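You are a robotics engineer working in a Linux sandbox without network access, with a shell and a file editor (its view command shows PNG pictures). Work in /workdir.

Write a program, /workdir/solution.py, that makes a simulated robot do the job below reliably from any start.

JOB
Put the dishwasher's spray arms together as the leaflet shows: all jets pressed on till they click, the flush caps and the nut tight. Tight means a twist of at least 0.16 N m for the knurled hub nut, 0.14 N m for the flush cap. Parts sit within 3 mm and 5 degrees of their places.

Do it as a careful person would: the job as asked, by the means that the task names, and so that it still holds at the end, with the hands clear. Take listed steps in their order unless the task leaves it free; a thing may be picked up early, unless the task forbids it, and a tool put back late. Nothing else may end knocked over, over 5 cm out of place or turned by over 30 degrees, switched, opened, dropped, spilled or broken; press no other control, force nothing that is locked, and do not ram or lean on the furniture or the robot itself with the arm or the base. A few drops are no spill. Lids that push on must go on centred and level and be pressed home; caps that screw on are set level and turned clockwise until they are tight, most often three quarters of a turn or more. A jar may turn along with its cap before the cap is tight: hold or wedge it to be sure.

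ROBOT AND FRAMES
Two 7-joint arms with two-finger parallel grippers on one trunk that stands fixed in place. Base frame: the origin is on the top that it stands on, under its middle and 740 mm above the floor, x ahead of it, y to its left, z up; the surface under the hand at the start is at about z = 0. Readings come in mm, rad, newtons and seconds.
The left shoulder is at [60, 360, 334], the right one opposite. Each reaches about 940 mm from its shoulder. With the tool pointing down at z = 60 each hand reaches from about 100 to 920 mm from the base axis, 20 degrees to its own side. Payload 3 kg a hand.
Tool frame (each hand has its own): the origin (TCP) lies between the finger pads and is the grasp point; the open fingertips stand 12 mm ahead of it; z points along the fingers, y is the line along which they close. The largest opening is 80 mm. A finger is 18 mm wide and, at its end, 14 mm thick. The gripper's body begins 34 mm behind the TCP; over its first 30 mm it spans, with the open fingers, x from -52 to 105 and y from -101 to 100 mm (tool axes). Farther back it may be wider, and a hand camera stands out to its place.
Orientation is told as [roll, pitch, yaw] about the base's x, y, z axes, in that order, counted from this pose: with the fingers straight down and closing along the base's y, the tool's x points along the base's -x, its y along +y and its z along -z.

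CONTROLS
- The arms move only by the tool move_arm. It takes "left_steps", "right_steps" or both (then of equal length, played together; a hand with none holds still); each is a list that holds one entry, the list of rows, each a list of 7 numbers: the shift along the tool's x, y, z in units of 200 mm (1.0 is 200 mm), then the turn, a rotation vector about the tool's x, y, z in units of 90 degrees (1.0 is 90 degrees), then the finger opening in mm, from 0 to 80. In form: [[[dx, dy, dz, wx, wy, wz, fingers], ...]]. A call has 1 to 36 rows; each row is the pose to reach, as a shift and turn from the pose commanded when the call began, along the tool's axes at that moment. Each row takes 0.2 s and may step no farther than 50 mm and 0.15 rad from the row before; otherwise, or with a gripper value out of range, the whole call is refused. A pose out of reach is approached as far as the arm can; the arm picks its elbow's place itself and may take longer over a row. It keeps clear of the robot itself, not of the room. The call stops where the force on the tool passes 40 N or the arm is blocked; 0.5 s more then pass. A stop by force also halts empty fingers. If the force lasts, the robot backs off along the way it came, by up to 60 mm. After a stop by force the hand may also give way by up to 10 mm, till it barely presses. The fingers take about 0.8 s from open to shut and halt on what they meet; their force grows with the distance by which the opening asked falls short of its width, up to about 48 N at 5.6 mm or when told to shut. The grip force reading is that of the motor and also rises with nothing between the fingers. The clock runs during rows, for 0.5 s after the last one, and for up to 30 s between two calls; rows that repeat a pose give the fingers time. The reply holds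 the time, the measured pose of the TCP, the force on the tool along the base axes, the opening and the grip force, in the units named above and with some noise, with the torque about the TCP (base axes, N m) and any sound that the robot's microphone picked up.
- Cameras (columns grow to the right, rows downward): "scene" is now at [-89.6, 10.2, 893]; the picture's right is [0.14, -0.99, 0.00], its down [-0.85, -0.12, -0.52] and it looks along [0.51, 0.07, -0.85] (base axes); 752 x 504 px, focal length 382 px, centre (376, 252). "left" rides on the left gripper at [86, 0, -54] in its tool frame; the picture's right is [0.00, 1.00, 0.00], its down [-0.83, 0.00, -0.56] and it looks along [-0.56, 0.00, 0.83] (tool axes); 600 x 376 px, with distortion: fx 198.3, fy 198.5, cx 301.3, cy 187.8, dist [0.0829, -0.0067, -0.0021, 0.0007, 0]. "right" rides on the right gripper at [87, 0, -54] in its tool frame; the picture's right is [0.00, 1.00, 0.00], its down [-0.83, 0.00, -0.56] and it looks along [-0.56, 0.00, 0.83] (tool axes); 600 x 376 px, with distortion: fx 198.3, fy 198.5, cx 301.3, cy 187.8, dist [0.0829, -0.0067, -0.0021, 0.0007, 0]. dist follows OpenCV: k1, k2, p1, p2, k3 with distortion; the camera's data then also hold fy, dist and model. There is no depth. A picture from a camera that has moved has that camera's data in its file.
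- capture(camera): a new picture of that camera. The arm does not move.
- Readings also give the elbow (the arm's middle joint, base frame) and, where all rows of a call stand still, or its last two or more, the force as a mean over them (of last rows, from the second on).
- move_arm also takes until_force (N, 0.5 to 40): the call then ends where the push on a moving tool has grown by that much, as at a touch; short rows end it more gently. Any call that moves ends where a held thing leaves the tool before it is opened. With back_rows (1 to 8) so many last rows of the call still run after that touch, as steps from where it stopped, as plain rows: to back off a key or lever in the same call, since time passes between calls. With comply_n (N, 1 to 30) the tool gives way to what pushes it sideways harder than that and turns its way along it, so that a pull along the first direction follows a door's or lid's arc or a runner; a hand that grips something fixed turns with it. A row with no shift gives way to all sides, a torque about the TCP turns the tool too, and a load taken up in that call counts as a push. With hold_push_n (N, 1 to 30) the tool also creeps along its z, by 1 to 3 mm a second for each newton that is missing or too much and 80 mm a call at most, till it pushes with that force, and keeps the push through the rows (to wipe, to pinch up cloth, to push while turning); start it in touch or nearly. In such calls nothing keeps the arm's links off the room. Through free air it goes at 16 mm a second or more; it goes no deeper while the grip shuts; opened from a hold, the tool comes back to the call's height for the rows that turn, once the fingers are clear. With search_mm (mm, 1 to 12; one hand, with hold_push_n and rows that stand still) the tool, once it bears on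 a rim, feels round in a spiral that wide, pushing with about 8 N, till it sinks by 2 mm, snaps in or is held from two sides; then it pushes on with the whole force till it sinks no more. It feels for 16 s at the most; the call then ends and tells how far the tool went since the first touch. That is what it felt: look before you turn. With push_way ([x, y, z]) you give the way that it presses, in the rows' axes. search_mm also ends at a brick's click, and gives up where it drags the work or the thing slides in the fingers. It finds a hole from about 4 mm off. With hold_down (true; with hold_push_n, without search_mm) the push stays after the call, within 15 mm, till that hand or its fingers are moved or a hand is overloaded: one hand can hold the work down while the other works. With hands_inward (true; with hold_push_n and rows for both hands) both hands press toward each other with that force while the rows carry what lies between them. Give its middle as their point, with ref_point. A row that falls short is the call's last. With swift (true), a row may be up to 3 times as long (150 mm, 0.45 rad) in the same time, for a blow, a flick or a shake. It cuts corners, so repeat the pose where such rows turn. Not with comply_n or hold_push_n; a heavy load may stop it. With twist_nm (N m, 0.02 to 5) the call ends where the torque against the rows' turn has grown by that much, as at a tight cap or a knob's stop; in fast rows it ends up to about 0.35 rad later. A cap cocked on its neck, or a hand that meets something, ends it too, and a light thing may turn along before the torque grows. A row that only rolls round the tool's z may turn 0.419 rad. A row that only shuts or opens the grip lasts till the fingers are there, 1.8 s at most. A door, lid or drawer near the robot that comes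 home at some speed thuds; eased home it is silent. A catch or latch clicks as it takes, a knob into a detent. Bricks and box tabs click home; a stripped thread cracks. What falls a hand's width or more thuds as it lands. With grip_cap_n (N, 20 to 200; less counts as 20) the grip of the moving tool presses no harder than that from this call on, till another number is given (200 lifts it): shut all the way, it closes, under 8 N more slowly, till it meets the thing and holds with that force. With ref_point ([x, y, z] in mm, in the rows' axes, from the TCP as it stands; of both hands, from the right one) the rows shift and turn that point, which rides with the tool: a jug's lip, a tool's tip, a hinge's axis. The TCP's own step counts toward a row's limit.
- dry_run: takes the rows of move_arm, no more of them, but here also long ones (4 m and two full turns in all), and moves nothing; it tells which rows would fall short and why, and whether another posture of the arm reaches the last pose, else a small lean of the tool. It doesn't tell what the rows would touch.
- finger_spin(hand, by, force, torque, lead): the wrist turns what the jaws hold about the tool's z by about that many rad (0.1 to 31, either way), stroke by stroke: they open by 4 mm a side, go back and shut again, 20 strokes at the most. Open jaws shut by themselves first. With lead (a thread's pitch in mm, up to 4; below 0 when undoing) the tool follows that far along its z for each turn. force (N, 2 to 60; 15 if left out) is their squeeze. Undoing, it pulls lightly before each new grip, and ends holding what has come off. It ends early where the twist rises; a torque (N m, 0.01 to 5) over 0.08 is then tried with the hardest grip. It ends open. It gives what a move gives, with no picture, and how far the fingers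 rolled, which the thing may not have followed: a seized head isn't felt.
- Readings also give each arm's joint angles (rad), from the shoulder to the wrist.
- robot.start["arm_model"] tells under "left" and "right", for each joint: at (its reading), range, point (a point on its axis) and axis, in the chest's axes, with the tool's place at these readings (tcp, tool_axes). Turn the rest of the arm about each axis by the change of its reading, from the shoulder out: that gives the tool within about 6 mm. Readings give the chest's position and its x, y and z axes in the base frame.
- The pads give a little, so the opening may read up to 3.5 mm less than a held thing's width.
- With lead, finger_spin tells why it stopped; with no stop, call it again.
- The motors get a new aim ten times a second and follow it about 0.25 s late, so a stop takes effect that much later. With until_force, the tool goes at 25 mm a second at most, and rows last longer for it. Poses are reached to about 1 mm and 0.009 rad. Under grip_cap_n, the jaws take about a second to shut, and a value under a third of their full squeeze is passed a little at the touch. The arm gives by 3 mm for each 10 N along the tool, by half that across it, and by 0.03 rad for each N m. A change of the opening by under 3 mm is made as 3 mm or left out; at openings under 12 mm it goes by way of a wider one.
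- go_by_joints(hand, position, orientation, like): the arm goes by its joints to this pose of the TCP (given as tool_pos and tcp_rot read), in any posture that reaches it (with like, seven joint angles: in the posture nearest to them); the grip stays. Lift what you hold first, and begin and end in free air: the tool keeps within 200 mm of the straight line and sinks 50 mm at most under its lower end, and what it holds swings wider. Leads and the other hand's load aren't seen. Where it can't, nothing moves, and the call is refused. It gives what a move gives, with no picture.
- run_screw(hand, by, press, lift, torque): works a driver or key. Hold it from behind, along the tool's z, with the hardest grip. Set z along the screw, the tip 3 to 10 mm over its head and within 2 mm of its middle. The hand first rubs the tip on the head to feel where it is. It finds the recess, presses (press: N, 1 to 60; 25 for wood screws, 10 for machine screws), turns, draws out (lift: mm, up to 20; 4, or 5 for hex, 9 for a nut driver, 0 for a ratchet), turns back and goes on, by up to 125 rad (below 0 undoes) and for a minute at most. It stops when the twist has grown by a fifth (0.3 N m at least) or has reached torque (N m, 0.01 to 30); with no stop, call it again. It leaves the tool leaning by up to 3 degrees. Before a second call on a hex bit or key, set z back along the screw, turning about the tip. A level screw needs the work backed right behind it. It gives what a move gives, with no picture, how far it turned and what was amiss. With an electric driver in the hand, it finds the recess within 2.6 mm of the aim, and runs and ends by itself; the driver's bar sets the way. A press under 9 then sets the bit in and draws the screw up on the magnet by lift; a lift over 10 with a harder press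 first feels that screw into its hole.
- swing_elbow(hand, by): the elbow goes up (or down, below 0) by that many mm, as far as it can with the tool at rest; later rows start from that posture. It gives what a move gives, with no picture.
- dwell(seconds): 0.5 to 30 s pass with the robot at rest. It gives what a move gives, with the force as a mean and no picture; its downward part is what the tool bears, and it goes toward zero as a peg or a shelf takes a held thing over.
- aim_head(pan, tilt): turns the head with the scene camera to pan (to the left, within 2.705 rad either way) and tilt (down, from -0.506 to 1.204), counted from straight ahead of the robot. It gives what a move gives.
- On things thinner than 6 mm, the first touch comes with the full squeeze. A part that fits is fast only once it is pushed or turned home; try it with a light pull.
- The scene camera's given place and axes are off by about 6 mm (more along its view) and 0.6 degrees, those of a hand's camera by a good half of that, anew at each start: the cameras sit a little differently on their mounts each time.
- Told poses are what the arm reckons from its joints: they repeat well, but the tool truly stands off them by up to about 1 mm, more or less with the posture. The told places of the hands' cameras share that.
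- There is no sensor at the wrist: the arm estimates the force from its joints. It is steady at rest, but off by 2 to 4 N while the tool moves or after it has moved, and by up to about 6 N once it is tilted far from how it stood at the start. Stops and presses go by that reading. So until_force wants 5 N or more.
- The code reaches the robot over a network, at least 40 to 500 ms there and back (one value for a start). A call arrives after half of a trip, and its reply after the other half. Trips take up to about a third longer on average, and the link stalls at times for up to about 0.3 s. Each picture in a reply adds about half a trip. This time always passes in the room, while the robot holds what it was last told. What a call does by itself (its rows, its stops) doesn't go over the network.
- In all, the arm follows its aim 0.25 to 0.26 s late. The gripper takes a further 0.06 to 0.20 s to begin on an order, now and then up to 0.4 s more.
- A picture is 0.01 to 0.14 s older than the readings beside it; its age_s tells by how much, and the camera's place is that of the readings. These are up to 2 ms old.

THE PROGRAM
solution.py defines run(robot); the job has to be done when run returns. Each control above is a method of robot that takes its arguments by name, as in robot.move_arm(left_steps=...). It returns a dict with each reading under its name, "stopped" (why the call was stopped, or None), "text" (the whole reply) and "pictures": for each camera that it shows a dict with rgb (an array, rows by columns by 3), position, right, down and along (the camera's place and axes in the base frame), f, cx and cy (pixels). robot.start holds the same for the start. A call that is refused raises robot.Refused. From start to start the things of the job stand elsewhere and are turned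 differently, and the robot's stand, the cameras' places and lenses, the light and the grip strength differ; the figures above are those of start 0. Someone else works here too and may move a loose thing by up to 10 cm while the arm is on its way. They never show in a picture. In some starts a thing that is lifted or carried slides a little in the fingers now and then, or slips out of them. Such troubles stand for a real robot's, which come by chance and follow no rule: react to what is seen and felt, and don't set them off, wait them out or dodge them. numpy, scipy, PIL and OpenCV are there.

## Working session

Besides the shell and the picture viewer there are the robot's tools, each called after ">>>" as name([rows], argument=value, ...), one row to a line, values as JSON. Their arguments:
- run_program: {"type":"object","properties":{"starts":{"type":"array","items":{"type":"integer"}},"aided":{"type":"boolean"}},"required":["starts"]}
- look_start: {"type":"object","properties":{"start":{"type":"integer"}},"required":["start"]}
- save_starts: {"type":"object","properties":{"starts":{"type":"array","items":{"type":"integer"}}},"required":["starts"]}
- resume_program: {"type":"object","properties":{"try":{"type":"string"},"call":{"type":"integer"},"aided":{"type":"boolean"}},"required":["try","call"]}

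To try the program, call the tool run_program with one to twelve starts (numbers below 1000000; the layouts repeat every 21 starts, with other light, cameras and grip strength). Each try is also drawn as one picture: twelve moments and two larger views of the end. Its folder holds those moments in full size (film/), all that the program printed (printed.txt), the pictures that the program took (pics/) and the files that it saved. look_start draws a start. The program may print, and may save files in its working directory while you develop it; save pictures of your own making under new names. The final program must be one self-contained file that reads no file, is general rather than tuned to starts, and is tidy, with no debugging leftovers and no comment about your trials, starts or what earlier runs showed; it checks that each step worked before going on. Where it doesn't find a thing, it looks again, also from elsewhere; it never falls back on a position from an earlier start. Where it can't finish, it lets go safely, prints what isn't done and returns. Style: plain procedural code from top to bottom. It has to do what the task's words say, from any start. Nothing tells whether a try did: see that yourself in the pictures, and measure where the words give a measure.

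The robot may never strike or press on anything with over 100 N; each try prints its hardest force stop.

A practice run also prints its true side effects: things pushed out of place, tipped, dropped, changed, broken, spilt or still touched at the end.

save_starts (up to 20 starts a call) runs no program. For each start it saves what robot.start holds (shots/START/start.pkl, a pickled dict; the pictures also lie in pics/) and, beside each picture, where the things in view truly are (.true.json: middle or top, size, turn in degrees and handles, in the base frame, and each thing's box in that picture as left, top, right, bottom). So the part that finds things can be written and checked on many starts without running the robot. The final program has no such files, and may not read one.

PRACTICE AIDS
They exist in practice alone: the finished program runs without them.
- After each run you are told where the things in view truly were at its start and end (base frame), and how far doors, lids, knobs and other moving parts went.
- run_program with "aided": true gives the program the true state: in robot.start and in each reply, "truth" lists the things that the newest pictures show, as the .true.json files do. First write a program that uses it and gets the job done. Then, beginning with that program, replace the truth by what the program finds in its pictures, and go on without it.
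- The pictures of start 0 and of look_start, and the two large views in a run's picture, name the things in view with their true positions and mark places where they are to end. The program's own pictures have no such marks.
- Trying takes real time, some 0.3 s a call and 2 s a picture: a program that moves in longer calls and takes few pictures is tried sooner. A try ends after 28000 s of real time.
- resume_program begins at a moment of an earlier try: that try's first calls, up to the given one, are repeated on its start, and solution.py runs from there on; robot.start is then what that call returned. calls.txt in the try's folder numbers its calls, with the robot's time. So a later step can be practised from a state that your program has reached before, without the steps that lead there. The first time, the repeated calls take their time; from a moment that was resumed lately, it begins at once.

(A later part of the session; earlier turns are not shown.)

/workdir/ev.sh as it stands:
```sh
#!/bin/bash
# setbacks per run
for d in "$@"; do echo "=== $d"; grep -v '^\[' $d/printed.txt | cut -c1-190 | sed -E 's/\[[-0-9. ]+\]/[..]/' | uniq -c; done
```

>>> run_program(starts=[49,60,48,15,61,47], aided=true)

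```text
start 49: the program ran to its end; ended at 1139 s after 828 calls; force stops 0; side effects: none; picture: runs/026_start49/film.png
truly, at the start (base frame, mm): wash arm middle [476.0, 122.0, 34.0], turned 89.0 degrees; hub seal middle [328.0, -260.0, 14.0], turned -90.0 degrees; rinse arm middle [440.0, -183.0, 15.0], turned -90.0 degrees; bearing washer middle [382.0, -260.0, 14.0], turned -90.0 degrees; knurled hub nut middle [440.0, -260.0, 11.0], turned -90.0 degrees; blue wash jet middle [325.0, 510.0, 13.0], turned -90.0 degrees; blue wash jet middle [324.0, 365.0, 9.0], turned 174.0 degrees; blue wash jet middle [383.0, 510.0, 13.0], turned -90.0 degrees; blue wash jet middle [397.0, 449.0, 13.0], turned -83.0 degrees; blue wash jet middle [440.0, 510.0, 13.0], turned -90.0 degrees; blue wash jet middle [564.0, 288.0, 9.0], turned 78.0 degrees; flush cap middle [500.0, -260.0, 11.0], turned -90.0 degrees; flush cap middle [558.0, -260.0, 11.0], turned -90.0 degrees; red rinse jet middle [498.0, 510.0, 13.0], turned -90.0 degrees; white rinse jet middle [529.0, 451.0, 13.0], turned -31.0 degrees; white rinse jet middle [555.0, 510.0, 13.0], turned -90.0 degrees
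truly, at the end (base frame, mm): wash arm middle [478.0, 124.0, 34.0], turned 89.0 degrees; hub seal middle [478.0, 124.0, 30.0], turned -90.0 degrees; rinse arm middle [478.0, 124.0, 43.0], turned -91.0 degrees; bearing washer middle [478.0, 124.0, 50.0], turned -91.0 degrees; knurled hub nut middle [478.0, 124.0, 59.0], turned -90.0 degrees; blue wash jet middle [477.0, 54.0, 29.0], turned -90.0 degrees; blue wash jet middle [480.0, 236.0, 29.0], turned -96.0 degrees; blue wash jet middle [476.0, 12.0, 29.0], turned -90.0 degrees; blue wash jet middle [476.0, -30.0, 29.0], turned -83.0 degrees; blue wash jet middle [479.0, 194.0, 29.0], turned -90.0 degrees; blue wash jet middle [480.0, 278.0, 29.0], turned 79.0 degrees; flush cap middle [475.0, -84.0, 27.0], turned -89.0 degrees; flush cap middle [481.0, 332.0, 27.0], turned -90.0 degrees; red rinse jet middle [602.0, 123.0, 56.0], turned -90.0 degrees; white rinse jet middle [406.0, 125.0, 56.0], turned -30.0 degrees; white rinse jet middle [550.0, 123.0, 56.0], turned -90.0 degrees
1.2  0.1 -0.5] tilt 0
[ 1060.0 #768] lower  left [603.03 122.49  66.  ] [0. 0. 0.] -> -0.10 p=[603.2 122.9  65.9] F=[-0.2, -0.6, 0.8] Tz=0.01 w=17.2 gf=43.1
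[ 1066.1 #775] EVENT {'heard': 'snap'} [603.3, 120.9, 64.6] [-10.5, 0.8, 26.3] 17.2
[ 1066.9 #776] press  left {'left': '1.00', 'right': '0.98'} -> True p=[603.1 123.   64.8] F=[1.2, -1.0, 0.3] Tz=0.21 w=17.2 gf=43.3
[ 1068.0 #777] fingers  left 25.20 -> None p=[603.2 123.1  65.4] F=[0.4, -1.5, 1.0] Tz=0.17 w=25.2 gf=0.1
[ 1073.6 #781] locate_arm  left 0 -> ({..},{..}) arm=[478.7 124.1] 89.1
[ 1075.5 #783] ===== press on the red jet at -124 mm (cpu 23)
[ 1079.1 #786] locate_arm  left 0 -> ({..},{..}) arm=[478.9 124. ] 89.1
[ 1088.9 #794] closer red jet [579.42 453.08   4.  ] tri [578.71 452.96   4.9 ] 0.12
[ 1092.3 #795] lower  left [579.42 453.08  41.4 ] [0. 0. 0.] -> 0.70 p=[579.4 453.1  42.1] F=[-0.5, 0.6, 0.5] Tz=0.19 w=25.2 gf=0.1
[ 1092.3 #796] closer red jet [579.42 453.08   4.  ] tri [578.96 452.99   4.54] 0.2
[ 1094.8 #797] lower  left [579.42 453.08  20.9 ] [0. 0. 0.] -> -0.20 p=[579.  452.7  20.7] F=[0.3, -0.8, 0.7] Tz=0.17 w=25.2 gf=0.1
[ 1095.8 #798] fingers  left 0 -> None p=[578.9 453.   20.7] F=[0.5, -0.4, 0.8] Tz=0.01 w=17.0 gf=43.7
[ 1095.8 #798] grasp  left red jet [579.42 453.08   4.  ] [579.42 453.08  20.9 ] [0. 0. 0.] -> True 
[ 1099.6 #801] HELD red rinse jet true-assumed [-0.8  0.3 -0.5] tilt 1
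[ 1099.6 #801] locate_arm  left 0 -> ({..},{..}) arm=[479.  124.1] 89.1
[ 1102.2 #803] HELD red rinse jet true-assumed [246.2  -3.  -61.3] tilt 0
[ 1102.2 #803] check_load {..} left -> [0.79 0.43] 
[ 1109.5 #806] lower  right [608.36 129.33  81.91] [0.   0.2  0.45] -> -0.01 p=[608.  128.8  81.9] F=[-0.7, -0.7, -2.1] Tz=0.39 w=0.0 gf=31.4
[ 1112.6 #807] lower  left [354.44 125.73  74.7 ] [0. 0. 0.] -> -0.50 p=[354.8 126.4  74.2] F=[0.5, -0.3, 0.2] Tz=0.01 w=17.0 gf=42.8
[ 1116.0 #812] HELD red rinse jet true-assumed [-1.  -0.2  0.3] tilt 0
[ 1117.9 #813] lower  left [354.44 125.73  65.7 ] [0. 0. 0.] -> 0.30 p=[354.5 125.5  66. ] F=[-0.1, -0.7, 0.2] Tz=0.09 w=17.0 gf=43.2
[ 1122.2 #818] EVENT {'heard': 'snap'} [355.2, 124.3, 64.1] [-6.1, -1.4, 23.9] 17.0
[ 1123.2 #819] press  left {'left': '1.00', 'right': '0.98'} -> True p=[355.3 125.9  65.6] F=[1.6, -0.6, -1.5] Tz=0.17 w=17.0 gf=42.6
[ 1124.3 #820] fingers  left 25.00 -> None p=[355.2 125.9  65.9] F=[0.3, -0.4, 0.0] Tz=0.09 w=25.0 gf=0.1
[ 1130.6 #824] locate_arm  left 0 -> ({..},{..}) arm=[479.  124.1] 89.1
The spray arms are assembled.

start 60: the program ran to its end; ended at 1043 s after 832 calls; force stops 0; side effects: none; picture: runs/026_start60/film.png
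truly, at the start (base frame, mm): wash arm middle [462.0, 121.0, 34.0], turned -95.0 degrees; hub seal middle [343.0, -269.0, 14.0], turned -91.0 degrees; rinse arm middle [456.0, -194.0, 15.0], turned -91.0 degrees; bearing washer middle [397.0, -270.0, 14.0], turned -91.0 degrees; knurled hub nut middle [455.0, -271.0, 11.0], turned -91.0 degrees; blue wash jet middle [353.0, 527.0, 13.0], turned -94.0 degrees; blue wash jet middle [467.0, 420.0, 13.0], turned 102.0 degrees; blue wash jet middle [410.0, 523.0, 13.0], turned -94.0 degrees; blue wash jet middle [341.0, 422.0, 13.0], turned -101.0 degrees; blue wash jet middle [467.0, 518.0, 13.0], turned -94.0 degrees; blue wash jet middle [563.0, 333.0, 9.0], turned 56.0 degrees; flush cap middle [515.0, -272.0, 11.0], turned -91.0 degrees; flush cap middle [573.0, -273.0, 11.0], turned -91.0 degrees; red rinse jet middle [525.0, 514.0, 13.0], turned -94.0 degrees; white rinse jet middle [392.0, 436.0, 13.0], turned -7.0 degrees; white rinse jet middle [582.0, 510.0, 13.0], turned -94.0 degrees
truly, at the end (base frame, mm): wash arm middle [457.0, 118.0, 34.0], turned -94.0 degrees; hub seal middle [457.0, 118.0, 30.0], turned -90.0 degrees; rinse arm middle [457.0, 118.0, 43.0], turned -95.0 degrees; bearing washer middle [457.0, 118.0, 50.0], turned -92.0 degrees; knurled hub nut middle [457.0, 118.0, 59.0], turned -91.0 degrees; blue wash jet middle [449.0, 6.0, 29.0], turned -94.0 degrees; blue wash jet middle [462.0, 188.0, 29.0], turned 102.0 degrees; blue wash jet middle [446.0, -36.0, 29.0], turned -94.0 degrees; blue wash jet middle [452.0, 48.0, 29.0], turned -100.0 degrees; blue wash jet middle [465.0, 230.0, 29.0], turned -94.0 degrees; blue wash jet middle [468.0, 272.0, 29.0], turned 58.0 degrees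; flush cap middle [442.0, -89.0, 27.0], turned -90.0 degrees; flush cap middle [472.0, 325.0, 27.0], turned -78.0 degrees; red rinse jet middle [334.0, 128.0, 56.0], turned -94.0 degrees; white rinse jet middle [386.0, 124.0, 56.0], turned -7.0 degrees; white rinse jet middle [529.0, 112.0, 56.0], turned -94.0 degrees
truly, parts that move: burger press plunger slides from 0 (shut) to 85 (open) mm: -0 at the start, -0 to -0 on the way, -0 at the end; salad spinner lid turns from 0 (shut) to 105 (open) degrees: -0 at the start, -0 to -0 on the way, -0 at the end

[  972.2 #775] EVENT {'heard': 'snap'} [580.6, 107.7, 63.4] [-6.9, 3.8, 28.1] 17.0
[  973.2 #776] press  left {'left': '1.00', 'right': '0.98'} -> True p=[579.4 108.5  65.6] F=[1.7, 0.6, 1.7] Tz=-0.09 w=17.0 gf=34.6
[  974.1 #777] fingers  left 25.00 -> None p=[579.4 108.4  65.7] F=[2.5, 0.4, 1.7] Tz=-0.12 w=25.0 gf=0.1
[  979.7 #781] locate_arm  left 0 -> ({..},{..}) arm=[456.8 118.6] 86.1
[  981.4 #783] ===== press on the red jet at -124 mm (cpu 25)
[  984.7 #786] locate_arm  left 0 -> ({..},{..}) arm=[456.9 118.8] 86.2
[  992.1 #794] closer red jet [524.74 516.23   4.  ] tri [524.25 516.17   4.56] 0.13
[  995.1 #795] lower  left [524.74 516.23  41.4 ] [0. 0. 0.] -> 0.10 p=[524.4 515.8  41.5] F=[1.6, -0.4, 2.3] Tz=-0.06 w=25.0 gf=0.0
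[  998.1 #800] closer red jet [524.74 516.23   4.  ] tri [524.02 515.89   5.07] 0.31
[ 1000.1 #801] lower  left [524.74 516.23  20.9 ] [0. 0. 0.] -> 0.20 p=[524.6 516.4  21.1] F=[2.2, 0.5, 1.1] Tz=-0.14 w=25.0 gf=0.0
[ 1001.1 #802] fingers  left 0 -> None p=[524.6 516.5  21. ] F=[2.2, 0.7, 1.2] Tz=-0.14 w=17.5 gf=34.7
[ 1001.1 #802] grasp  left red jet [524.74 516.23   4.  ] [524.74 516.23  20.9 ] [0. 0. 0.] -> True 
[ 1005.9 #805] HELD red rinse jet true-assumed [ 0.5 -0.3  0.3] tilt 0
[ 1005.9 #805] locate_arm  left 0 -> ({..},{..}) arm=[456.9 118.8] 86.2
[ 1008.3 #807] HELD red rinse jet true-assumed [ 0.4 -0.7 -0.1] tilt 0
[ 1008.3 #807] check_load {..} left -> [0.43 0.33] 
[ 1014.8 #810] lower  right [585.89 115.87  81.91] [0.   0.2  0.45] -> 0.19 p=[585.9 116.5  82.1] F=[0.7, -2.7, 1.2] Tz=0.13 w=0.0 gf=27.0
[ 1017.8 #811] lower  left [333.14 128.63  75.  ] [0. 0. 0.] -> 0.20 p=[333.6 128.8  75.2] F=[1.0, -1.0, 2.4] Tz=0.08 w=17.5 gf=34.7
[ 1021.6 #816] HELD red rinse jet true-assumed [ 0.3 -1.1 -0.2] tilt 0
[ 1023.3 #817] lower  left [333.14 128.63  66.  ] [0. 0. 0.] -> 0.20 p=[333.3 128.4  66.2] F=[2.5, -0.2, 2.9] Tz=-0.16 w=17.5 gf=34.9
[ 1025.5 #820] EVENT {'heard': 'snap'} [333.1, 127.6, 64.0] [-3.4, 0.9, 20.7] 17.5
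[ 1026.3 #821] press  left {'left': '1.00', 'right': '0.98'} -> True p=[333.5 128.7  65.6] F=[3.8, -0.7, 0.8] Tz=-0.12 w=17.5 gf=34.6
[ 1027.2 #822] fingers  left 25.50 -> None p=[333.4 128.8  65.5] F=[2.9, -0.8, -0.1] Tz=-0.06 w=25.5 gf=0.0
[ 1032.3 #826] locate_arm  left 0 -> ({..},{..}) arm=[457.2 118.5] 86.2
[ 1040.5 #831] JOINTS left [0.431, -0.618, -0.906, 2.786, -0.635, 0.876, 0.068] -> [-0.51, -0.415, 0.117, 2.819, 0.072, 0.738, -0.457] [386.6, 499.0, 219.8] None
The spray arms are assembled.

start 48: the program ran to its end; ended at 1251 s after 884 calls; force stops 0; side effects: none; picture: runs/026_start48/film.png
truly, at the start (base frame, mm): wash arm middle [447.0, 107.0, 34.0], turned -86.0 degrees; hub seal middle [328.0, -260.0, 14.0], turned -90.0 degrees; rinse arm middle [440.0, -183.0, 15.0], turned -90.0 degrees; bearing washer middle [382.0, -260.0, 14.0], turned -90.0 degrees; knurled hub nut middle [440.0, -260.0, 11.0], turned -90.0 degrees; blue wash jet middle [334.0, 534.0, 13.0], turned -85.0 degrees; blue wash jet middle [324.0, 378.0, 9.0], turned -85.0 degrees; blue wash jet middle [392.0, 538.0, 13.0], turned -85.0 degrees; blue wash jet middle [540.0, 255.0, 9.0], turned 21.0 degrees; blue wash jet middle [449.0, 543.0, 13.0], turned -85.0 degrees; blue wash jet middle [597.0, 451.0, 13.0], turned 84.0 degrees; flush cap middle [500.0, -260.0, 11.0], turned -90.0 degrees; flush cap middle [558.0, -260.0, 11.0], turned -90.0 degrees; red rinse jet middle [506.0, 547.0, 13.0], turned -85.0 degrees; white rinse jet middle [401.0, 440.0, 13.0], turned -172.0 degrees; white rinse jet middle [564.0, 552.0, 13.0], turned -85.0 degrees
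truly, at the end (base frame, mm): wash arm middle [446.0, 107.0, 34.0], turned -86.0 degrees; hub seal middle [446.0, 107.0, 30.0], turned -89.0 degrees; rinse arm middle [445.0, 108.0, 43.0], turned -86.0 degrees; bearing washer middle [445.0, 108.0, 50.0], turned -89.0 degrees; knurled hub nut middle [446.0, 107.0, 59.0], turned -83.0 degrees; blue wash jet middle [453.0, -5.0, 29.0], turned -84.0 degrees; blue wash jet middle [441.0, 177.0, 29.0], turned -84.0 degrees; blue wash jet middle [456.0, -46.0, 29.0], turned -85.0 degrees; blue wash jet middle [435.0, 261.0, 29.0], turned 21.0 degrees; blue wash jet middle [450.0, 37.0, 29.0], turned -84.0 degrees; blue wash jet middle [438.0, 219.0, 29.0], turned 101.0 degrees; flush cap middle [460.0, -100.0, 27.0], turned -92.0 degrees; flush cap middle [431.0, 315.0, 27.0], turned -90.0 degrees; red rinse jet middle [569.0, 116.0, 56.0], turned -84.0 degrees; white rinse jet middle [373.0, 103.0, 56.0], turned -172.0 degrees; white rinse jet middle [517.0, 113.0, 56.0], turned -85.0 degrees
truly, parts that move: salad spinner lid turns from 0 (shut) to 105 (open) degrees: -0 at the start, -0 to -0 on the way, -0 at the end
 1169.4 #828] EVENT {'heard': 'snap'} [568.8, 114.2, 63.1] [-9.4, 1.6, 31.6] 17.3
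[ 1171.1 #829] press  left {'left': '1.00', 'right': '0.98'} -> True p=[569.  116.3  65.2] F=[0.5, -1.3, -1.1] Tz=0.18 w=17.3 gf=50.5
[ 1172.7 #830] fingers  left 25.30 -> None p=[569.1 116.2  66.4] F=[1.9, -0.6, -0.1] Tz=0.1 w=25.2 gf=0.0
[ 1179.5 #834] locate_arm  left 0 -> ({..},{..}) arm=[444.7 107.1] 94.1
[ 1181.6 #836] ===== press on the red jet at -124 mm (cpu 25)
[ 1185.5 #839] locate_arm  left 0 -> ({..},{..}) arm=[445.1 107.1] 94.0
[ 1198.1 #851] closer red jet [523.43 367.02   0.  ] tri [523.08 367.     0.29] 0.14
[ 1201.9 #852] lower  left [523.43 367.02  37.4 ] [0. 0. 0.] -> -0.60 p=[523.2 367.1  36.8] F=[1.7, 0.8, 1.7] Tz=0.24 w=25.2 gf=0.0
[ 1201.9 #853] closer red jet [523.43 367.02   0.  ] tri [522.77 367.16   0.89] 0.19
[ 1204.4 #854] lower  left [523.43 367.02  16.9 ] [0. 0. 0.] -> 0.20 p=[524.1 366.6  17.1] F=[1.2, 0.5, 1.5] Tz=0.3 w=25.2 gf=0.1
[ 1205.5 #855] fingers  left 0 -> None p=[524.2 366.7  17.2] F=[1.4, 0.4, 1.8] Tz=0.29 w=17.3 gf=50.1
[ 1205.5 #855] grasp  left red jet [523.43 367.02   0.  ] [523.43 367.02  16.9 ] [0. 0. 0.] -> True 
[ 1209.3 #858] HELD red rinse jet true-assumed [125.9   9.1 -43.9] tilt 0
[ 1209.3 #858] locate_arm  left 0 -> ({..},{..}) arm=[444.9 107.2] 94.0
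[ 1211.4 #860] HELD red rinse jet true-assumed [249.8  17.4 -59.5] tilt 0
[ 1211.4 #860] check_load {..} left -> [ 1.12 -0.07] 
[ 1220.3 #863] lower  right [574.01 123.28  81.91] [0.   0.2  0.45] -> -0.71 p=[574.1 123.6  81.2] F=[-0.2, -0.2, 1.9] Tz=0.1 w=0.0 gf=34.3
[ 1223.2 #864] lower  left [321.98  98.56  75.2 ] [0. 0. 0.] -> 0.80 p=[322.2  98.1  76. ] F=[1.6, 0.5, 0.6] Tz=-0.04 w=17.3 gf=50.0
[ 1224.2 #866] HELD red rinse jet true-assumed [ 0.9 -0.3  0.5] tilt 0
[ 1226.2 #867] lower  left [321.98  98.56  66.2 ] [0. 0. 0.] -> 0.60 p=[321.9  99.1  66.8] F=[2.1, -0.4, 1.3] Tz=0.0 w=17.3 gf=50.3
[ 1230.8 #872] EVENT {'heard': 'snap'} [322.8, 97.2, 64.2] [-2.5, -0.5, 24.7] 17.3
[ 1231.7 #873] press  left {'left': '1.00', 'right': '0.98'} -> True p=[321.7  99.1  66. ] F=[3.4, -1.4, -0.3] Tz=-0.06 w=17.3 gf=50.1
[ 1232.9 #874] fingers  left 25.30 -> None p=[321.7  99.   66. ] F=[1.9, -0.8, 0.2] Tz=-0.03 w=25.2 gf=0.1
[ 1239.4 #878] locate_arm  left 0 -> ({..},{..}) arm=[445.1 107.4] 94.0
[ 1248.9 #883] JOINTS left [0.332, -0.579, -0.775, 2.815, -0.548, 0.84, 0.031] -> [-0.417, -0.44, 0.047, 2.84, 0.026, 0.738, -0.394] [384.3, 487.9, 220.1] None
The spray arms are assembled.

start 15: the program ran to its end; ended at 1192 s after 844 calls; force stops 0; side effects: none; picture: runs/026_start15/film.png
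truly, at the start (base frame, mm): wash arm middle [447.0, 17.0, 34.0], turned -95.0 degrees; hub seal middle [328.0, -360.0, 14.0], turned -90.0 degrees; rinse arm middle [440.0, -283.0, 15.0], turned -90.0 degrees; bearing washer middle [382.0, -360.0, 14.0], turned -90.0 degrees; knurled hub nut middle [440.0, -360.0, 11.0], turned -90.0 degrees; blue wash jet middle [325.0, 410.0, 13.0], turned -90.0 degrees; blue wash jet middle [440.0, 278.0, 9.0], turned 170.0 degrees; blue wash jet middle [382.0, 410.0, 13.0], turned -90.0 degrees; blue wash jet middle [421.0, 356.0, 13.0], turned -69.0 degrees; blue wash jet middle [440.0, 410.0, 13.0], turned -90.0 degrees; blue wash jet middle [574.0, 230.0, 9.0], turned 60.0 degrees; flush cap middle [500.0, -360.0, 11.0], turned -90.0 degrees; flush cap middle [558.0, -360.0, 11.0], turned -90.0 degrees; red rinse jet middle [497.0, 410.0, 13.0], turned -90.0 degrees; white rinse jet middle [532.0, 279.0, 9.0], turned -16.0 degrees; white rinse jet middle [555.0, 410.0, 13.0], turned -90.0 degrees
truly, at the end (base frame, mm): wash arm middle [443.0, 19.0, 34.0], turned -96.0 degrees; hub seal middle [443.0, 19.0, 30.0], turned -89.0 degrees; rinse arm middle [442.0, 19.0, 43.0], turned -95.0 degrees; bearing washer middle [442.0, 19.0, 50.0], turned -88.0 degrees; knurled hub nut middle [443.0, 19.0, 59.0], turned -89.0 degrees; blue wash jet middle [450.0, 89.0, 29.0], turned -90.0 degrees; blue wash jet middle [454.0, 130.0, 29.0], turned -101.0 degrees; blue wash jet middle [435.0, -51.0, 29.0], turned -72.0 degrees; blue wash jet middle [426.0, -134.0, 29.0], turned -69.0 degrees; blue wash jet middle [431.0, -92.0, 29.0], turned -90.0 degrees; blue wash jet middle [459.0, 172.0, 29.0], turned 60.0 degrees; flush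 cap middle [421.0, -188.0, 27.0], turned -81.0 degrees; flush cap middle [464.0, 226.0, 27.0], turned -89.0 degrees; red rinse jet middle [319.0, 30.0, 56.0], turned -90.0 degrees; white rinse jet middle [514.0, 12.0, 56.0], turned 74.0 degrees; white rinse jet middle [371.0, 26.0, 56.0], turned -90.0 degrees
17.3 gf=41.1
[ 1114.1 #788] EVENT {'heard': 'snap'} [566.4, 5.8, 64.2] [-7.4, 4.1, 26.8] 17.3
[ 1115.0 #789] press  left {'left': '1.00', 'right': '0.98'} -> True p=[566.7   7.8  63.3] F=[1.6, -0.7, -0.9] Tz=0.21 w=17.3 gf=41.2
[ 1116.2 #790] fingers  left 25.30 -> None p=[566.3   7.9  63.8] F=[0.7, 0.8, -0.1] Tz=0.2 w=25.2 gf=0.1
[ 1121.5 #794] locate_arm  left 0 -> ({..},{..}) arm=[442.1  19.2] 84.1
[ 1123.5 #796] ===== press on the red jet at -124 mm (cpu 24)
[ 1127.3 #799] locate_arm  left 0 -> ({..},{..}) arm=[442.  19.] 84.1
[ 1136.3 #807] closer red jet [497.07 409.64   4.  ] tri [496.83 409.69   4.26] 0.15
[ 1139.8 #808] lower  left [497.07 409.64  41.4 ] [0. 0. 0.] -> 0.20 p=[497.3 409.1  41.6] F=[1.1, 0.8, 0.2] Tz=0.05 w=25.2 gf=0.0
[ 1143.5 #813] closer red jet [497.07 409.64   4.  ] tri [496.92 409.79   4.48] 0.33
[ 1145.9 #814] lower  left [497.07 409.64  20.9 ] [0. 0. 0.] -> 0.20 p=[497.3 408.5  21.1] F=[0.0, 1.1, 0.1] Tz=0.02 w=25.2 gf=0.1
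[ 1147.3 #815] fingers  left 0 -> None p=[497.3 409.   21.2] F=[0.9, 1.2, 0.0] Tz=0.05 w=17.3 gf=40.8
[ 1147.3 #815] grasp  left red jet [497.07 409.64   4.  ] [497.07 409.64  20.9 ] [0. 0. 0.] -> True 
[ 1151.9 #818] HELD red rinse jet true-assumed [ 1.  -0.1  0.3] tilt 0
[ 1151.9 #818] locate_arm  left 0 -> ({..},{..}) arm=[441.9  19.2] 84.1
[ 1153.9 #820] HELD red rinse jet true-assumed [ 1.  -0.4 -0.1] tilt 1
[ 1153.9 #820] check_load {..} left -> [ 1.4  -0.12] 
[ 1160.9 #823] lower  right [570.79  14.58  81.91] [0.   0.2  0.45] -> -0.51 p=[570.4  13.9  81.4] F=[0.4, -0.4, 0.7] Tz=0.11 w=0.0 gf=31.3
[ 1164.0 #824] lower  left [318.69  30.87  75.2 ] [0. 0. 0.] -> -0.70 p=[319.1  30.2  74.5] F=[0.4, 0.7, -1.1] Tz=0.14 w=17.3 gf=40.9
[ 1167.7 #829] HELD red rinse jet true-assumed [ 1.3  0.4 -0.2] tilt 0
[ 1169.8 #830] lower  left [318.69  30.87  66.2 ] [0. 0. 0.] -> 0.70 p=[318.4  30.6  66.9] F=[1.4, 0.1, 0.5] Tz=0.1 w=17.3 gf=41.3
[ 1171.6 #832] EVENT {'heard': 'snap'} [318.6, 30.3, 64.8] [-1.4, 1.7, 10.5] 17.3
[ 1172.5 #833] press  left {'left': '1.00', 'right': '0.98'} -> True p=[318.7  30.3  65.8] F=[1.6, 0.0, 0.5] Tz=0.11 w=17.3 gf=41.2
[ 1174.1 #834] fingers  left 25.30 -> None p=[318.6  30.2  67. ] F=[1.1, 0.1, -0.2] Tz=0.09 w=25.2 gf=0.1
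[ 1180.4 #838] locate_arm  left 0 -> ({..},{..}) arm=[442.   19.5] 84.1
[ 1190.0 #843] JOINTS left [0.562, -0.66, -0.773, 2.864, -0.592, 0.876, 0.312] -> [-0.171, -0.513, 0.056, 2.899, 0.033, 0.752, -0.147] [386.3, 400.7, 220.1] None
The spray arms are assembled.

start 61: the program ran to its end; ended at 1084 s after 838 calls; force stops 1, the hardest at 40 N; side effects: none; picture: runs/026_start61/film.png
truly, at the start (base frame, mm): wash arm middle [425.0, -75.0, 34.0], turned -95.0 degrees; hub seal middle [359.0, -468.0, 14.0], turned -90.0 degrees; rinse arm middle [471.0, -391.0, 15.0], turned -90.0 degrees; bearing washer middle [413.0, -468.0, 14.0], turned -90.0 degrees; knurled hub nut middle [471.0, -468.0, 11.0], turned -90.0 degrees; blue wash jet middle [319.0, 359.0, 13.0], turned -93.0 degrees; blue wash jet middle [459.0, 255.0, 13.0], turned -105.0 degrees; blue wash jet middle [376.0, 355.0, 13.0], turned -93.0 degrees; blue wash jet middle [536.0, 255.0, 13.0], turned 96.0 degrees; blue wash jet middle [433.0, 352.0, 13.0], turned -93.0 degrees; blue wash jet middle [536.0, 123.0, 9.0], turned -89.0 degrees; flush cap middle [531.0, -468.0, 11.0], turned -90.0 degrees; flush cap middle [589.0, -468.0, 11.0], turned -90.0 degrees; red rinse jet middle [491.0, 349.0, 13.0], turned -93.0 degrees; white rinse jet middle [568.0, 75.0, 9.0], turned -143.0 degrees; white rinse jet middle [548.0, 345.0, 13.0], turned -93.0 degrees
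truly, at the end (base frame, mm): wash arm middle [424.0, -73.0, 34.0], turned -95.0 degrees; hub seal middle [424.0, -73.0, 30.0], turned -90.0 degrees; rinse arm middle [423.0, -73.0, 43.0], turned -95.0 degrees; bearing washer middle [423.0, -73.0, 50.0], turned -90.0 degrees; knurled hub nut middle [424.0, -73.0, 59.0], turned -90.0 degrees; blue wash jet middle [437.0, 80.0, 29.0], turned -100.0 degrees; blue wash jet middle [411.0, -226.0, 29.0], turned -104.0 degrees; blue wash jet middle [433.0, 39.0, 29.0], turned -94.0 degrees; blue wash jet middle [414.0, -185.0, 29.0], turned 98.0 degrees; blue wash jet middle [430.0, -3.0, 29.0], turned -99.0 degrees; blue wash jet middle [418.0, -143.0, 29.0], turned -87.0 degrees; flush cap middle [407.0, -280.0, 27.0], turned -89.0 degrees; flush cap middle [441.0, 134.0, 27.0], turned -89.0 degrees; red rinse jet middle [489.0, 352.0, 13.0], turned -93.0 degrees; white rinse jet middle [277.0, -273.0, 9.0], turned -145.0 degrees; white rinse jet middle [351.0, -67.0, 56.0], turned -92.0 degrees
4, -0.302]]'} [289.5, -271.8, 128.7] [0.4, 0.2, 0.2] 25.0
press on the white jet at 72 mm: the left hand did not get to [ 290. -332.  130.]: out of reach
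[ 1044.3 #812] locate_arm  left 0 -> ({..},{..}) arm=[423.8 -72.9] 85.3
[ 1050.3 #817] EVENT {'reach': 'ched as far as the arm can: row 1 (row 1: the arm would meet the other arm; short by 30.0 mm and 0.0 rad)[[1.264, 0.62, -0.045, 1.716, 0.035, 0.808, 1.201], [-0.309, -0.478, 0.035, 2.873, 0.026, 0.744, -0.302]]'} [289.6, -272.1, 129.9] [1.3, 0.3, 1.2] 25.0
[ 1051.0 #818] EVENT {'reach': 'ched as far as the arm can: row 1 (row 1: the arm would meet the other arm; short by 15.0 mm and 0.0 rad)[[1.264, 0.62, -0.045, 1.716, 0.035, 0.808, 1.201], [-0.309, -0.478, 0.035, 2.873, 0.026, 0.744, -0.302]]'} [289.6, -272.1, 129.8] [1.3, 0.3, 1.1] 25.0
press on the white jet at 72 mm: the left hand did not get to [ 290. -332.  130.]: out of reach
[ 1058.3 #821] locate_arm  left 0 -> ({..},{..}) arm=[423.7 -72.8] 85.3
[ 1064.2 #826] EVENT {'reach': 'ched as far as the arm can: row 1 (row 1: the arm would meet the other arm; short by 30.0 mm and 0.0 rad)[[1.278, 0.62, -0.063, 1.719, 0.052, 0.799, 1.19], [-0.309, -0.478, 0.035, 2.873, 0.026, 0.744, -0.302]]'} [290.0, -272.7, 129.6] [0.6, -0.1, 0.3] 25.0
[ 1065.0 #827] EVENT {'reach': 'ched as far as the arm can: row 1 (row 1: the arm would meet the other arm; short by 19.0 mm and 0.0 rad)[[1.278, 0.623, -0.063, 1.714, 0.052, 0.801, 1.192], [-0.309, -0.478, 0.035, 2.873, 0.026, 0.744, -0.302]]'} [290.1, -273.9, 129.5] [0.5, 0.1, 0.4] 25.0
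press on the white jet at 72 mm: the left hand did not get to [ 290. -332.  130.]: out of reach
[ 1073.0 #830] locate_arm  left 0 -> ({..},{..}) arm=[423.8 -73. ] 85.3
[ 1078.9 #835] EVENT {'reach': 'ched as far as the arm can: row 1 (row 1: the arm would meet the other arm; short by 31.0 mm and 0.0 rad)[[1.271, 0.616, -0.056, 1.717, 0.04, 0.81, 1.197], [-0.309, -0.478, 0.035, 2.873, 0.026, 0.744, -0.302]]'} [289.7, -271.6, 131.0] [0.0, -0.3, 0.4] 25.0
[ 1079.7 #836] EVENT {'reach': 'ched as far as the arm can: row 1 (row 1: the arm would meet the other arm; short by 15.0 mm and 0.0 rad)[[1.271, 0.616, -0.056, 1.717, 0.04, 0.81, 1.197], [-0.309, -0.478, 0.035, 2.873, 0.026, 0.744, -0.302]]'} [289.7, -271.6, 131.0] [0.0, -0.3, 0.3] 25.0
press on the white jet at 72 mm: the left hand did not get to [ 290. -332.  130.]: out of reach
Not done: press on the white jet at 72 mm; press on the red jet at 124 mm; press on the red jet at -124 mm

start 47: the program ran to its end; ended at 1259 s after 901 calls; force stops 1, the hardest at 40 N; side effects: none; picture: runs/026_start47/film.png
truly, at the start (base frame, mm): wash arm middle [436.0, 43.0, 34.0], turned -91.0 degrees; hub seal middle [356.0, -371.0, 14.0], turned -86.0 degrees; rinse arm middle [463.0, -286.0, 15.0], turned -86.0 degrees; bearing washer middle [410.0, -367.0, 14.0], turned -86.0 degrees; knurled hub nut middle [468.0, -363.0, 11.0], turned -86.0 degrees; blue wash jet middle [328.0, 416.0, 13.0], turned -90.0 degrees; blue wash jet middle [326.0, 333.0, 13.0], turned 78.0 degrees; blue wash jet middle [385.0, 416.0, 13.0], turned -90.0 degrees; blue wash jet middle [422.0, 350.0, 13.0], turned -66.0 degrees; blue wash jet middle [443.0, 417.0, 13.0], turned -90.0 degrees; blue wash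 jet middle [550.0, 202.0, 9.0], turned 48.0 degrees; flush cap middle [528.0, -359.0, 11.0], turned -86.0 degrees; flush cap middle [586.0, -355.0, 11.0], turned -86.0 degrees; red rinse jet middle [500.0, 417.0, 13.0], turned -90.0 degrees; white rinse jet middle [566.0, 325.0, 13.0], turned -30.0 degrees; white rinse jet middle [558.0, 417.0, 13.0], turned -90.0 degrees
truly, at the end (base frame, mm): wash arm middle [439.0, 44.0, 34.0], turned -92.0 degrees; hub seal middle [440.0, 44.0, 30.0], turned -87.0 degrees; rinse arm middle [440.0, 44.0, 43.0], turned -92.0 degrees; bearing washer middle [440.0, 44.0, 50.0], turned -87.0 degrees; knurled hub nut middle [439.0, 44.0, 59.0], turned -86.0 degrees; blue wash jet middle [436.0, -68.0, 29.0], turned -90.0 degrees; blue wash jet middle [437.0, -26.0, 29.0], turned 77.0 degrees; blue wash jet middle [434.0, -110.0, 29.0], turned -90.0 degrees; blue wash jet middle [442.0, 114.0, 29.0], turned -67.0 degrees; blue wash jet middle [443.0, 156.0, 29.0], turned -90.0 degrees; blue wash jet middle [445.0, 198.0, 29.0], turned 48.0 degrees; flush cap middle [433.0, -164.0, 27.0], turned -86.0 degrees; flush cap middle [446.0, 252.0, 27.0], turned -79.0 degrees; red rinse jet middle [564.0, 40.0, 56.0], turned -90.0 degrees; white rinse jet middle [512.0, 42.0, 56.0], turned -30.0 degrees; white rinse jet middle [368.0, 47.0, 56.0], turned -90.0 degrees
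{'heard': 'snap'} [565.5, 38.3, 64.0] [-13.0, 5.0, 29.0] 17.3
[ 1188.2 #847] press  left {'left': '1.00', 'right': '0.98'} -> True p=[565.4  39.3  65.8] F=[-0.7, -1.2, -2.0] Tz=0.07 w=17.3 gf=41.5
[ 1189.8 #848] fingers  left 25.30 -> None p=[565.4  39.3  65.8] F=[0.5, -0.8, -0.6] Tz=0.02 w=25.2 gf=0.2
[ 1195.3 #852] locate_arm  left 0 -> ({..},{..}) arm=[440.9  44.1] 88.2
[ 1197.4 #854] ===== press on the red jet at -124 mm (cpu 25)
[ 1201.1 #857] locate_arm  left 0 -> ({..},{..}) arm=[441.1  44. ] 88.2
[ 1211.1 #867] closer red jet [526.89 261.8    0.  ] tri [526.63 261.75   0.71] 0.19
[ 1214.7 #868] lower  left [526.89 261.8   37.4 ] [0. 0. 0.] -> 0.90 p=[527.4 261.7  38.3] F=[-0.7, 0.4, -0.5] Tz=-0.04 w=25.2 gf=0.1
[ 1216.5 #871] closer red jet [526.89 261.8    0.  ] tri [526.64 261.75   0.65] 0.17
[ 1218.9 #872] lower  left [526.89 261.8   16.9 ] [0. 0. 0.] -> 0.40 p=[526.8 261.5  17.3] F=[0.8, -0.1, -0.3] Tz=-0.01 w=25.2 gf=0.2
[ 1220.0 #873] fingers  left 0 -> None p=[527.2 261.4  17.3] F=[0.0, -0.9, -1.3] Tz=-0.07 w=17.3 gf=40.8
[ 1220.0 #873] grasp  left red jet [526.89 261.8    0.  ] [526.89 261.8   16.9 ] [0. 0. 0.] -> True 
[ 1223.2 #876] HELD red rinse jet true-assumed [122.6  -5.1 -45. ] tilt 0
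[ 1223.2 #876] locate_arm  left 0 -> ({..},{..}) arm=[441.2  44.1] 88.2
[ 1225.2 #878] HELD red rinse jet true-assumed [247.3  -9.2 -61. ] tilt 0
[ 1225.2 #878] check_load {..} left -> [ 1.72 -0.28] 
[ 1232.0 #881] lower  right [570.51  46.08  81.91] [0.   0.2  0.45] -> 0.69 p=[571.   45.1  82.6] F=[-0.2, 1.6, 1.2] Tz=-0.03 w=0.0 gf=28.0
[ 1235.1 #882] lower  left [317.6   49.44  75.3 ] [0. 0. 0.] -> -0.40 p=[317.7  49.4  74.9] F=[-0.1, -0.4, 0.4] Tz=-0.14 w=17.3 gf=41.0
[ 1235.1 #883] HELD red rinse jet true-assumed [246.6 -10.2  -9.6] tilt 0
[ 1237.1 #884] lower  left [317.6   49.44  66.3 ] [0. 0. 0.] -> 0.40 p=[317.3  49.6  66.7] F=[-0.1, 0.1, 1.3] Tz=-0.12 w=17.3 gf=40.9
[ 1241.6 #889] EVENT {'heard': 'snap'} [317.1, 47.4, 64.0] [-5.7, 0.6, 20.3] 17.3
[ 1242.5 #890] press  left {'left': '1.00', 'right': '0.98'} -> True p=[317.1  48.9  66.1] F=[-0.3, 0.3, -0.5] Tz=-0.23 w=17.3 gf=41.1
[ 1243.6 #891] fingers  left 25.30 -> None p=[317.2  48.6  66.3] F=[-1.0, 0.7, -0.1] Tz=-0.19 w=25.4 gf=0.0
[ 1249.1 #895] locate_arm  left 0 -> ({..},{..}) arm=[441.2  44.3] 88.2
[ 1257.5 #900] JOINTS left [0.4, -0.606, -0.672, 2.868, -0.501, 0.834, 0.168] -> [-0.227, -0.499, 0.033, 2.889, 0.023, 0.752, -0.218] [384.9, 425.1, 219.5] None
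The spray arms are assembled.
```

```bash
cd /workdir && ./ev.sh runs/026_* && grep -n 'HOLD' runs/026_*/printed.txt | head -20; grep -n 'force on the tool\|40 N' runs/026_start47/printed.txt runs/026_start61/printed.txt | cut -c1-300
```

```text
=== runs/026_start15
      1 The spray arms are assembled.
=== runs/026_start47
      1 tighten the left flush cap: the left hand did not get to [..]: stopped in row 1 (right hand): the force on the tool passed its limit at 40 N (the readings are from after the stop
      1 The spray arms are assembled.
=== runs/026_start48
      1 press on the blue jet at 112 mm: the blue jet is no longer where it was seen
      1 The spray arms are assembled.
=== runs/026_start49
      1 The spray arms are assembled.
=== runs/026_start60
      1 The spray arms are assembled.
=== runs/026_start61
      1 press on the white jet at 72 mm: the right hand cannot get down on the rinse arm
      9 press on the white jet at 72 mm: the left hand did not get to [..]: out of reach
      1 Not done: press on the white jet at 72 mm; press on the red jet at 124 mm; press on the red jet at -124 mm
runs/026_start15/printed.txt:294:[  807.2 #575] HOLD left [-2.4, 1.4, 12.9] [464.0, 225.8, 14.9] ['right_steps']
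runs/026_start15/printed.txt:303:[  842.5 #595] HOLD left [-5.6, 1.4, 17.0] [464.0, 225.8, 14.7] ['right_steps']
runs/026_start60/printed.txt:320:[  811.4 #640] HOLD left [-2.5, 0.4, 15.0] [470.7, 326.2, 14.3] ['right_steps']
runs/026_start47/printed.txt:198:[  577.7 #427] EVENT {'stopped': 'stopped in row 1 (right hand): the force on the tool passed its limit at 40 N (the readings are from after the stop); the commanded pose is now the measured one'} [439.7, 249.5, 37.5] [-0.3, -0.3, -1.1] 41.3
runs/026_start47/printed.txt:199:tighten the left flush cap: the left hand did not get to [439. 249.  38.]: stopped in row 1 (right hand): the force on the tool passed its limit at 40 N (the readings are from after the stop); the commanded pose is now the measured one
runs/026_start61/printed.txt:151:[  375.3 #318] EVENT {'stopped': 'stopped in row 1 (left hand): the force on the tool passed its limit at 40 N (the readings are from after the stop); the commanded pose is now the measured one'} [404.2, -280.6, 37.0] [1.8, -1.5, -1.1] 41.6
```

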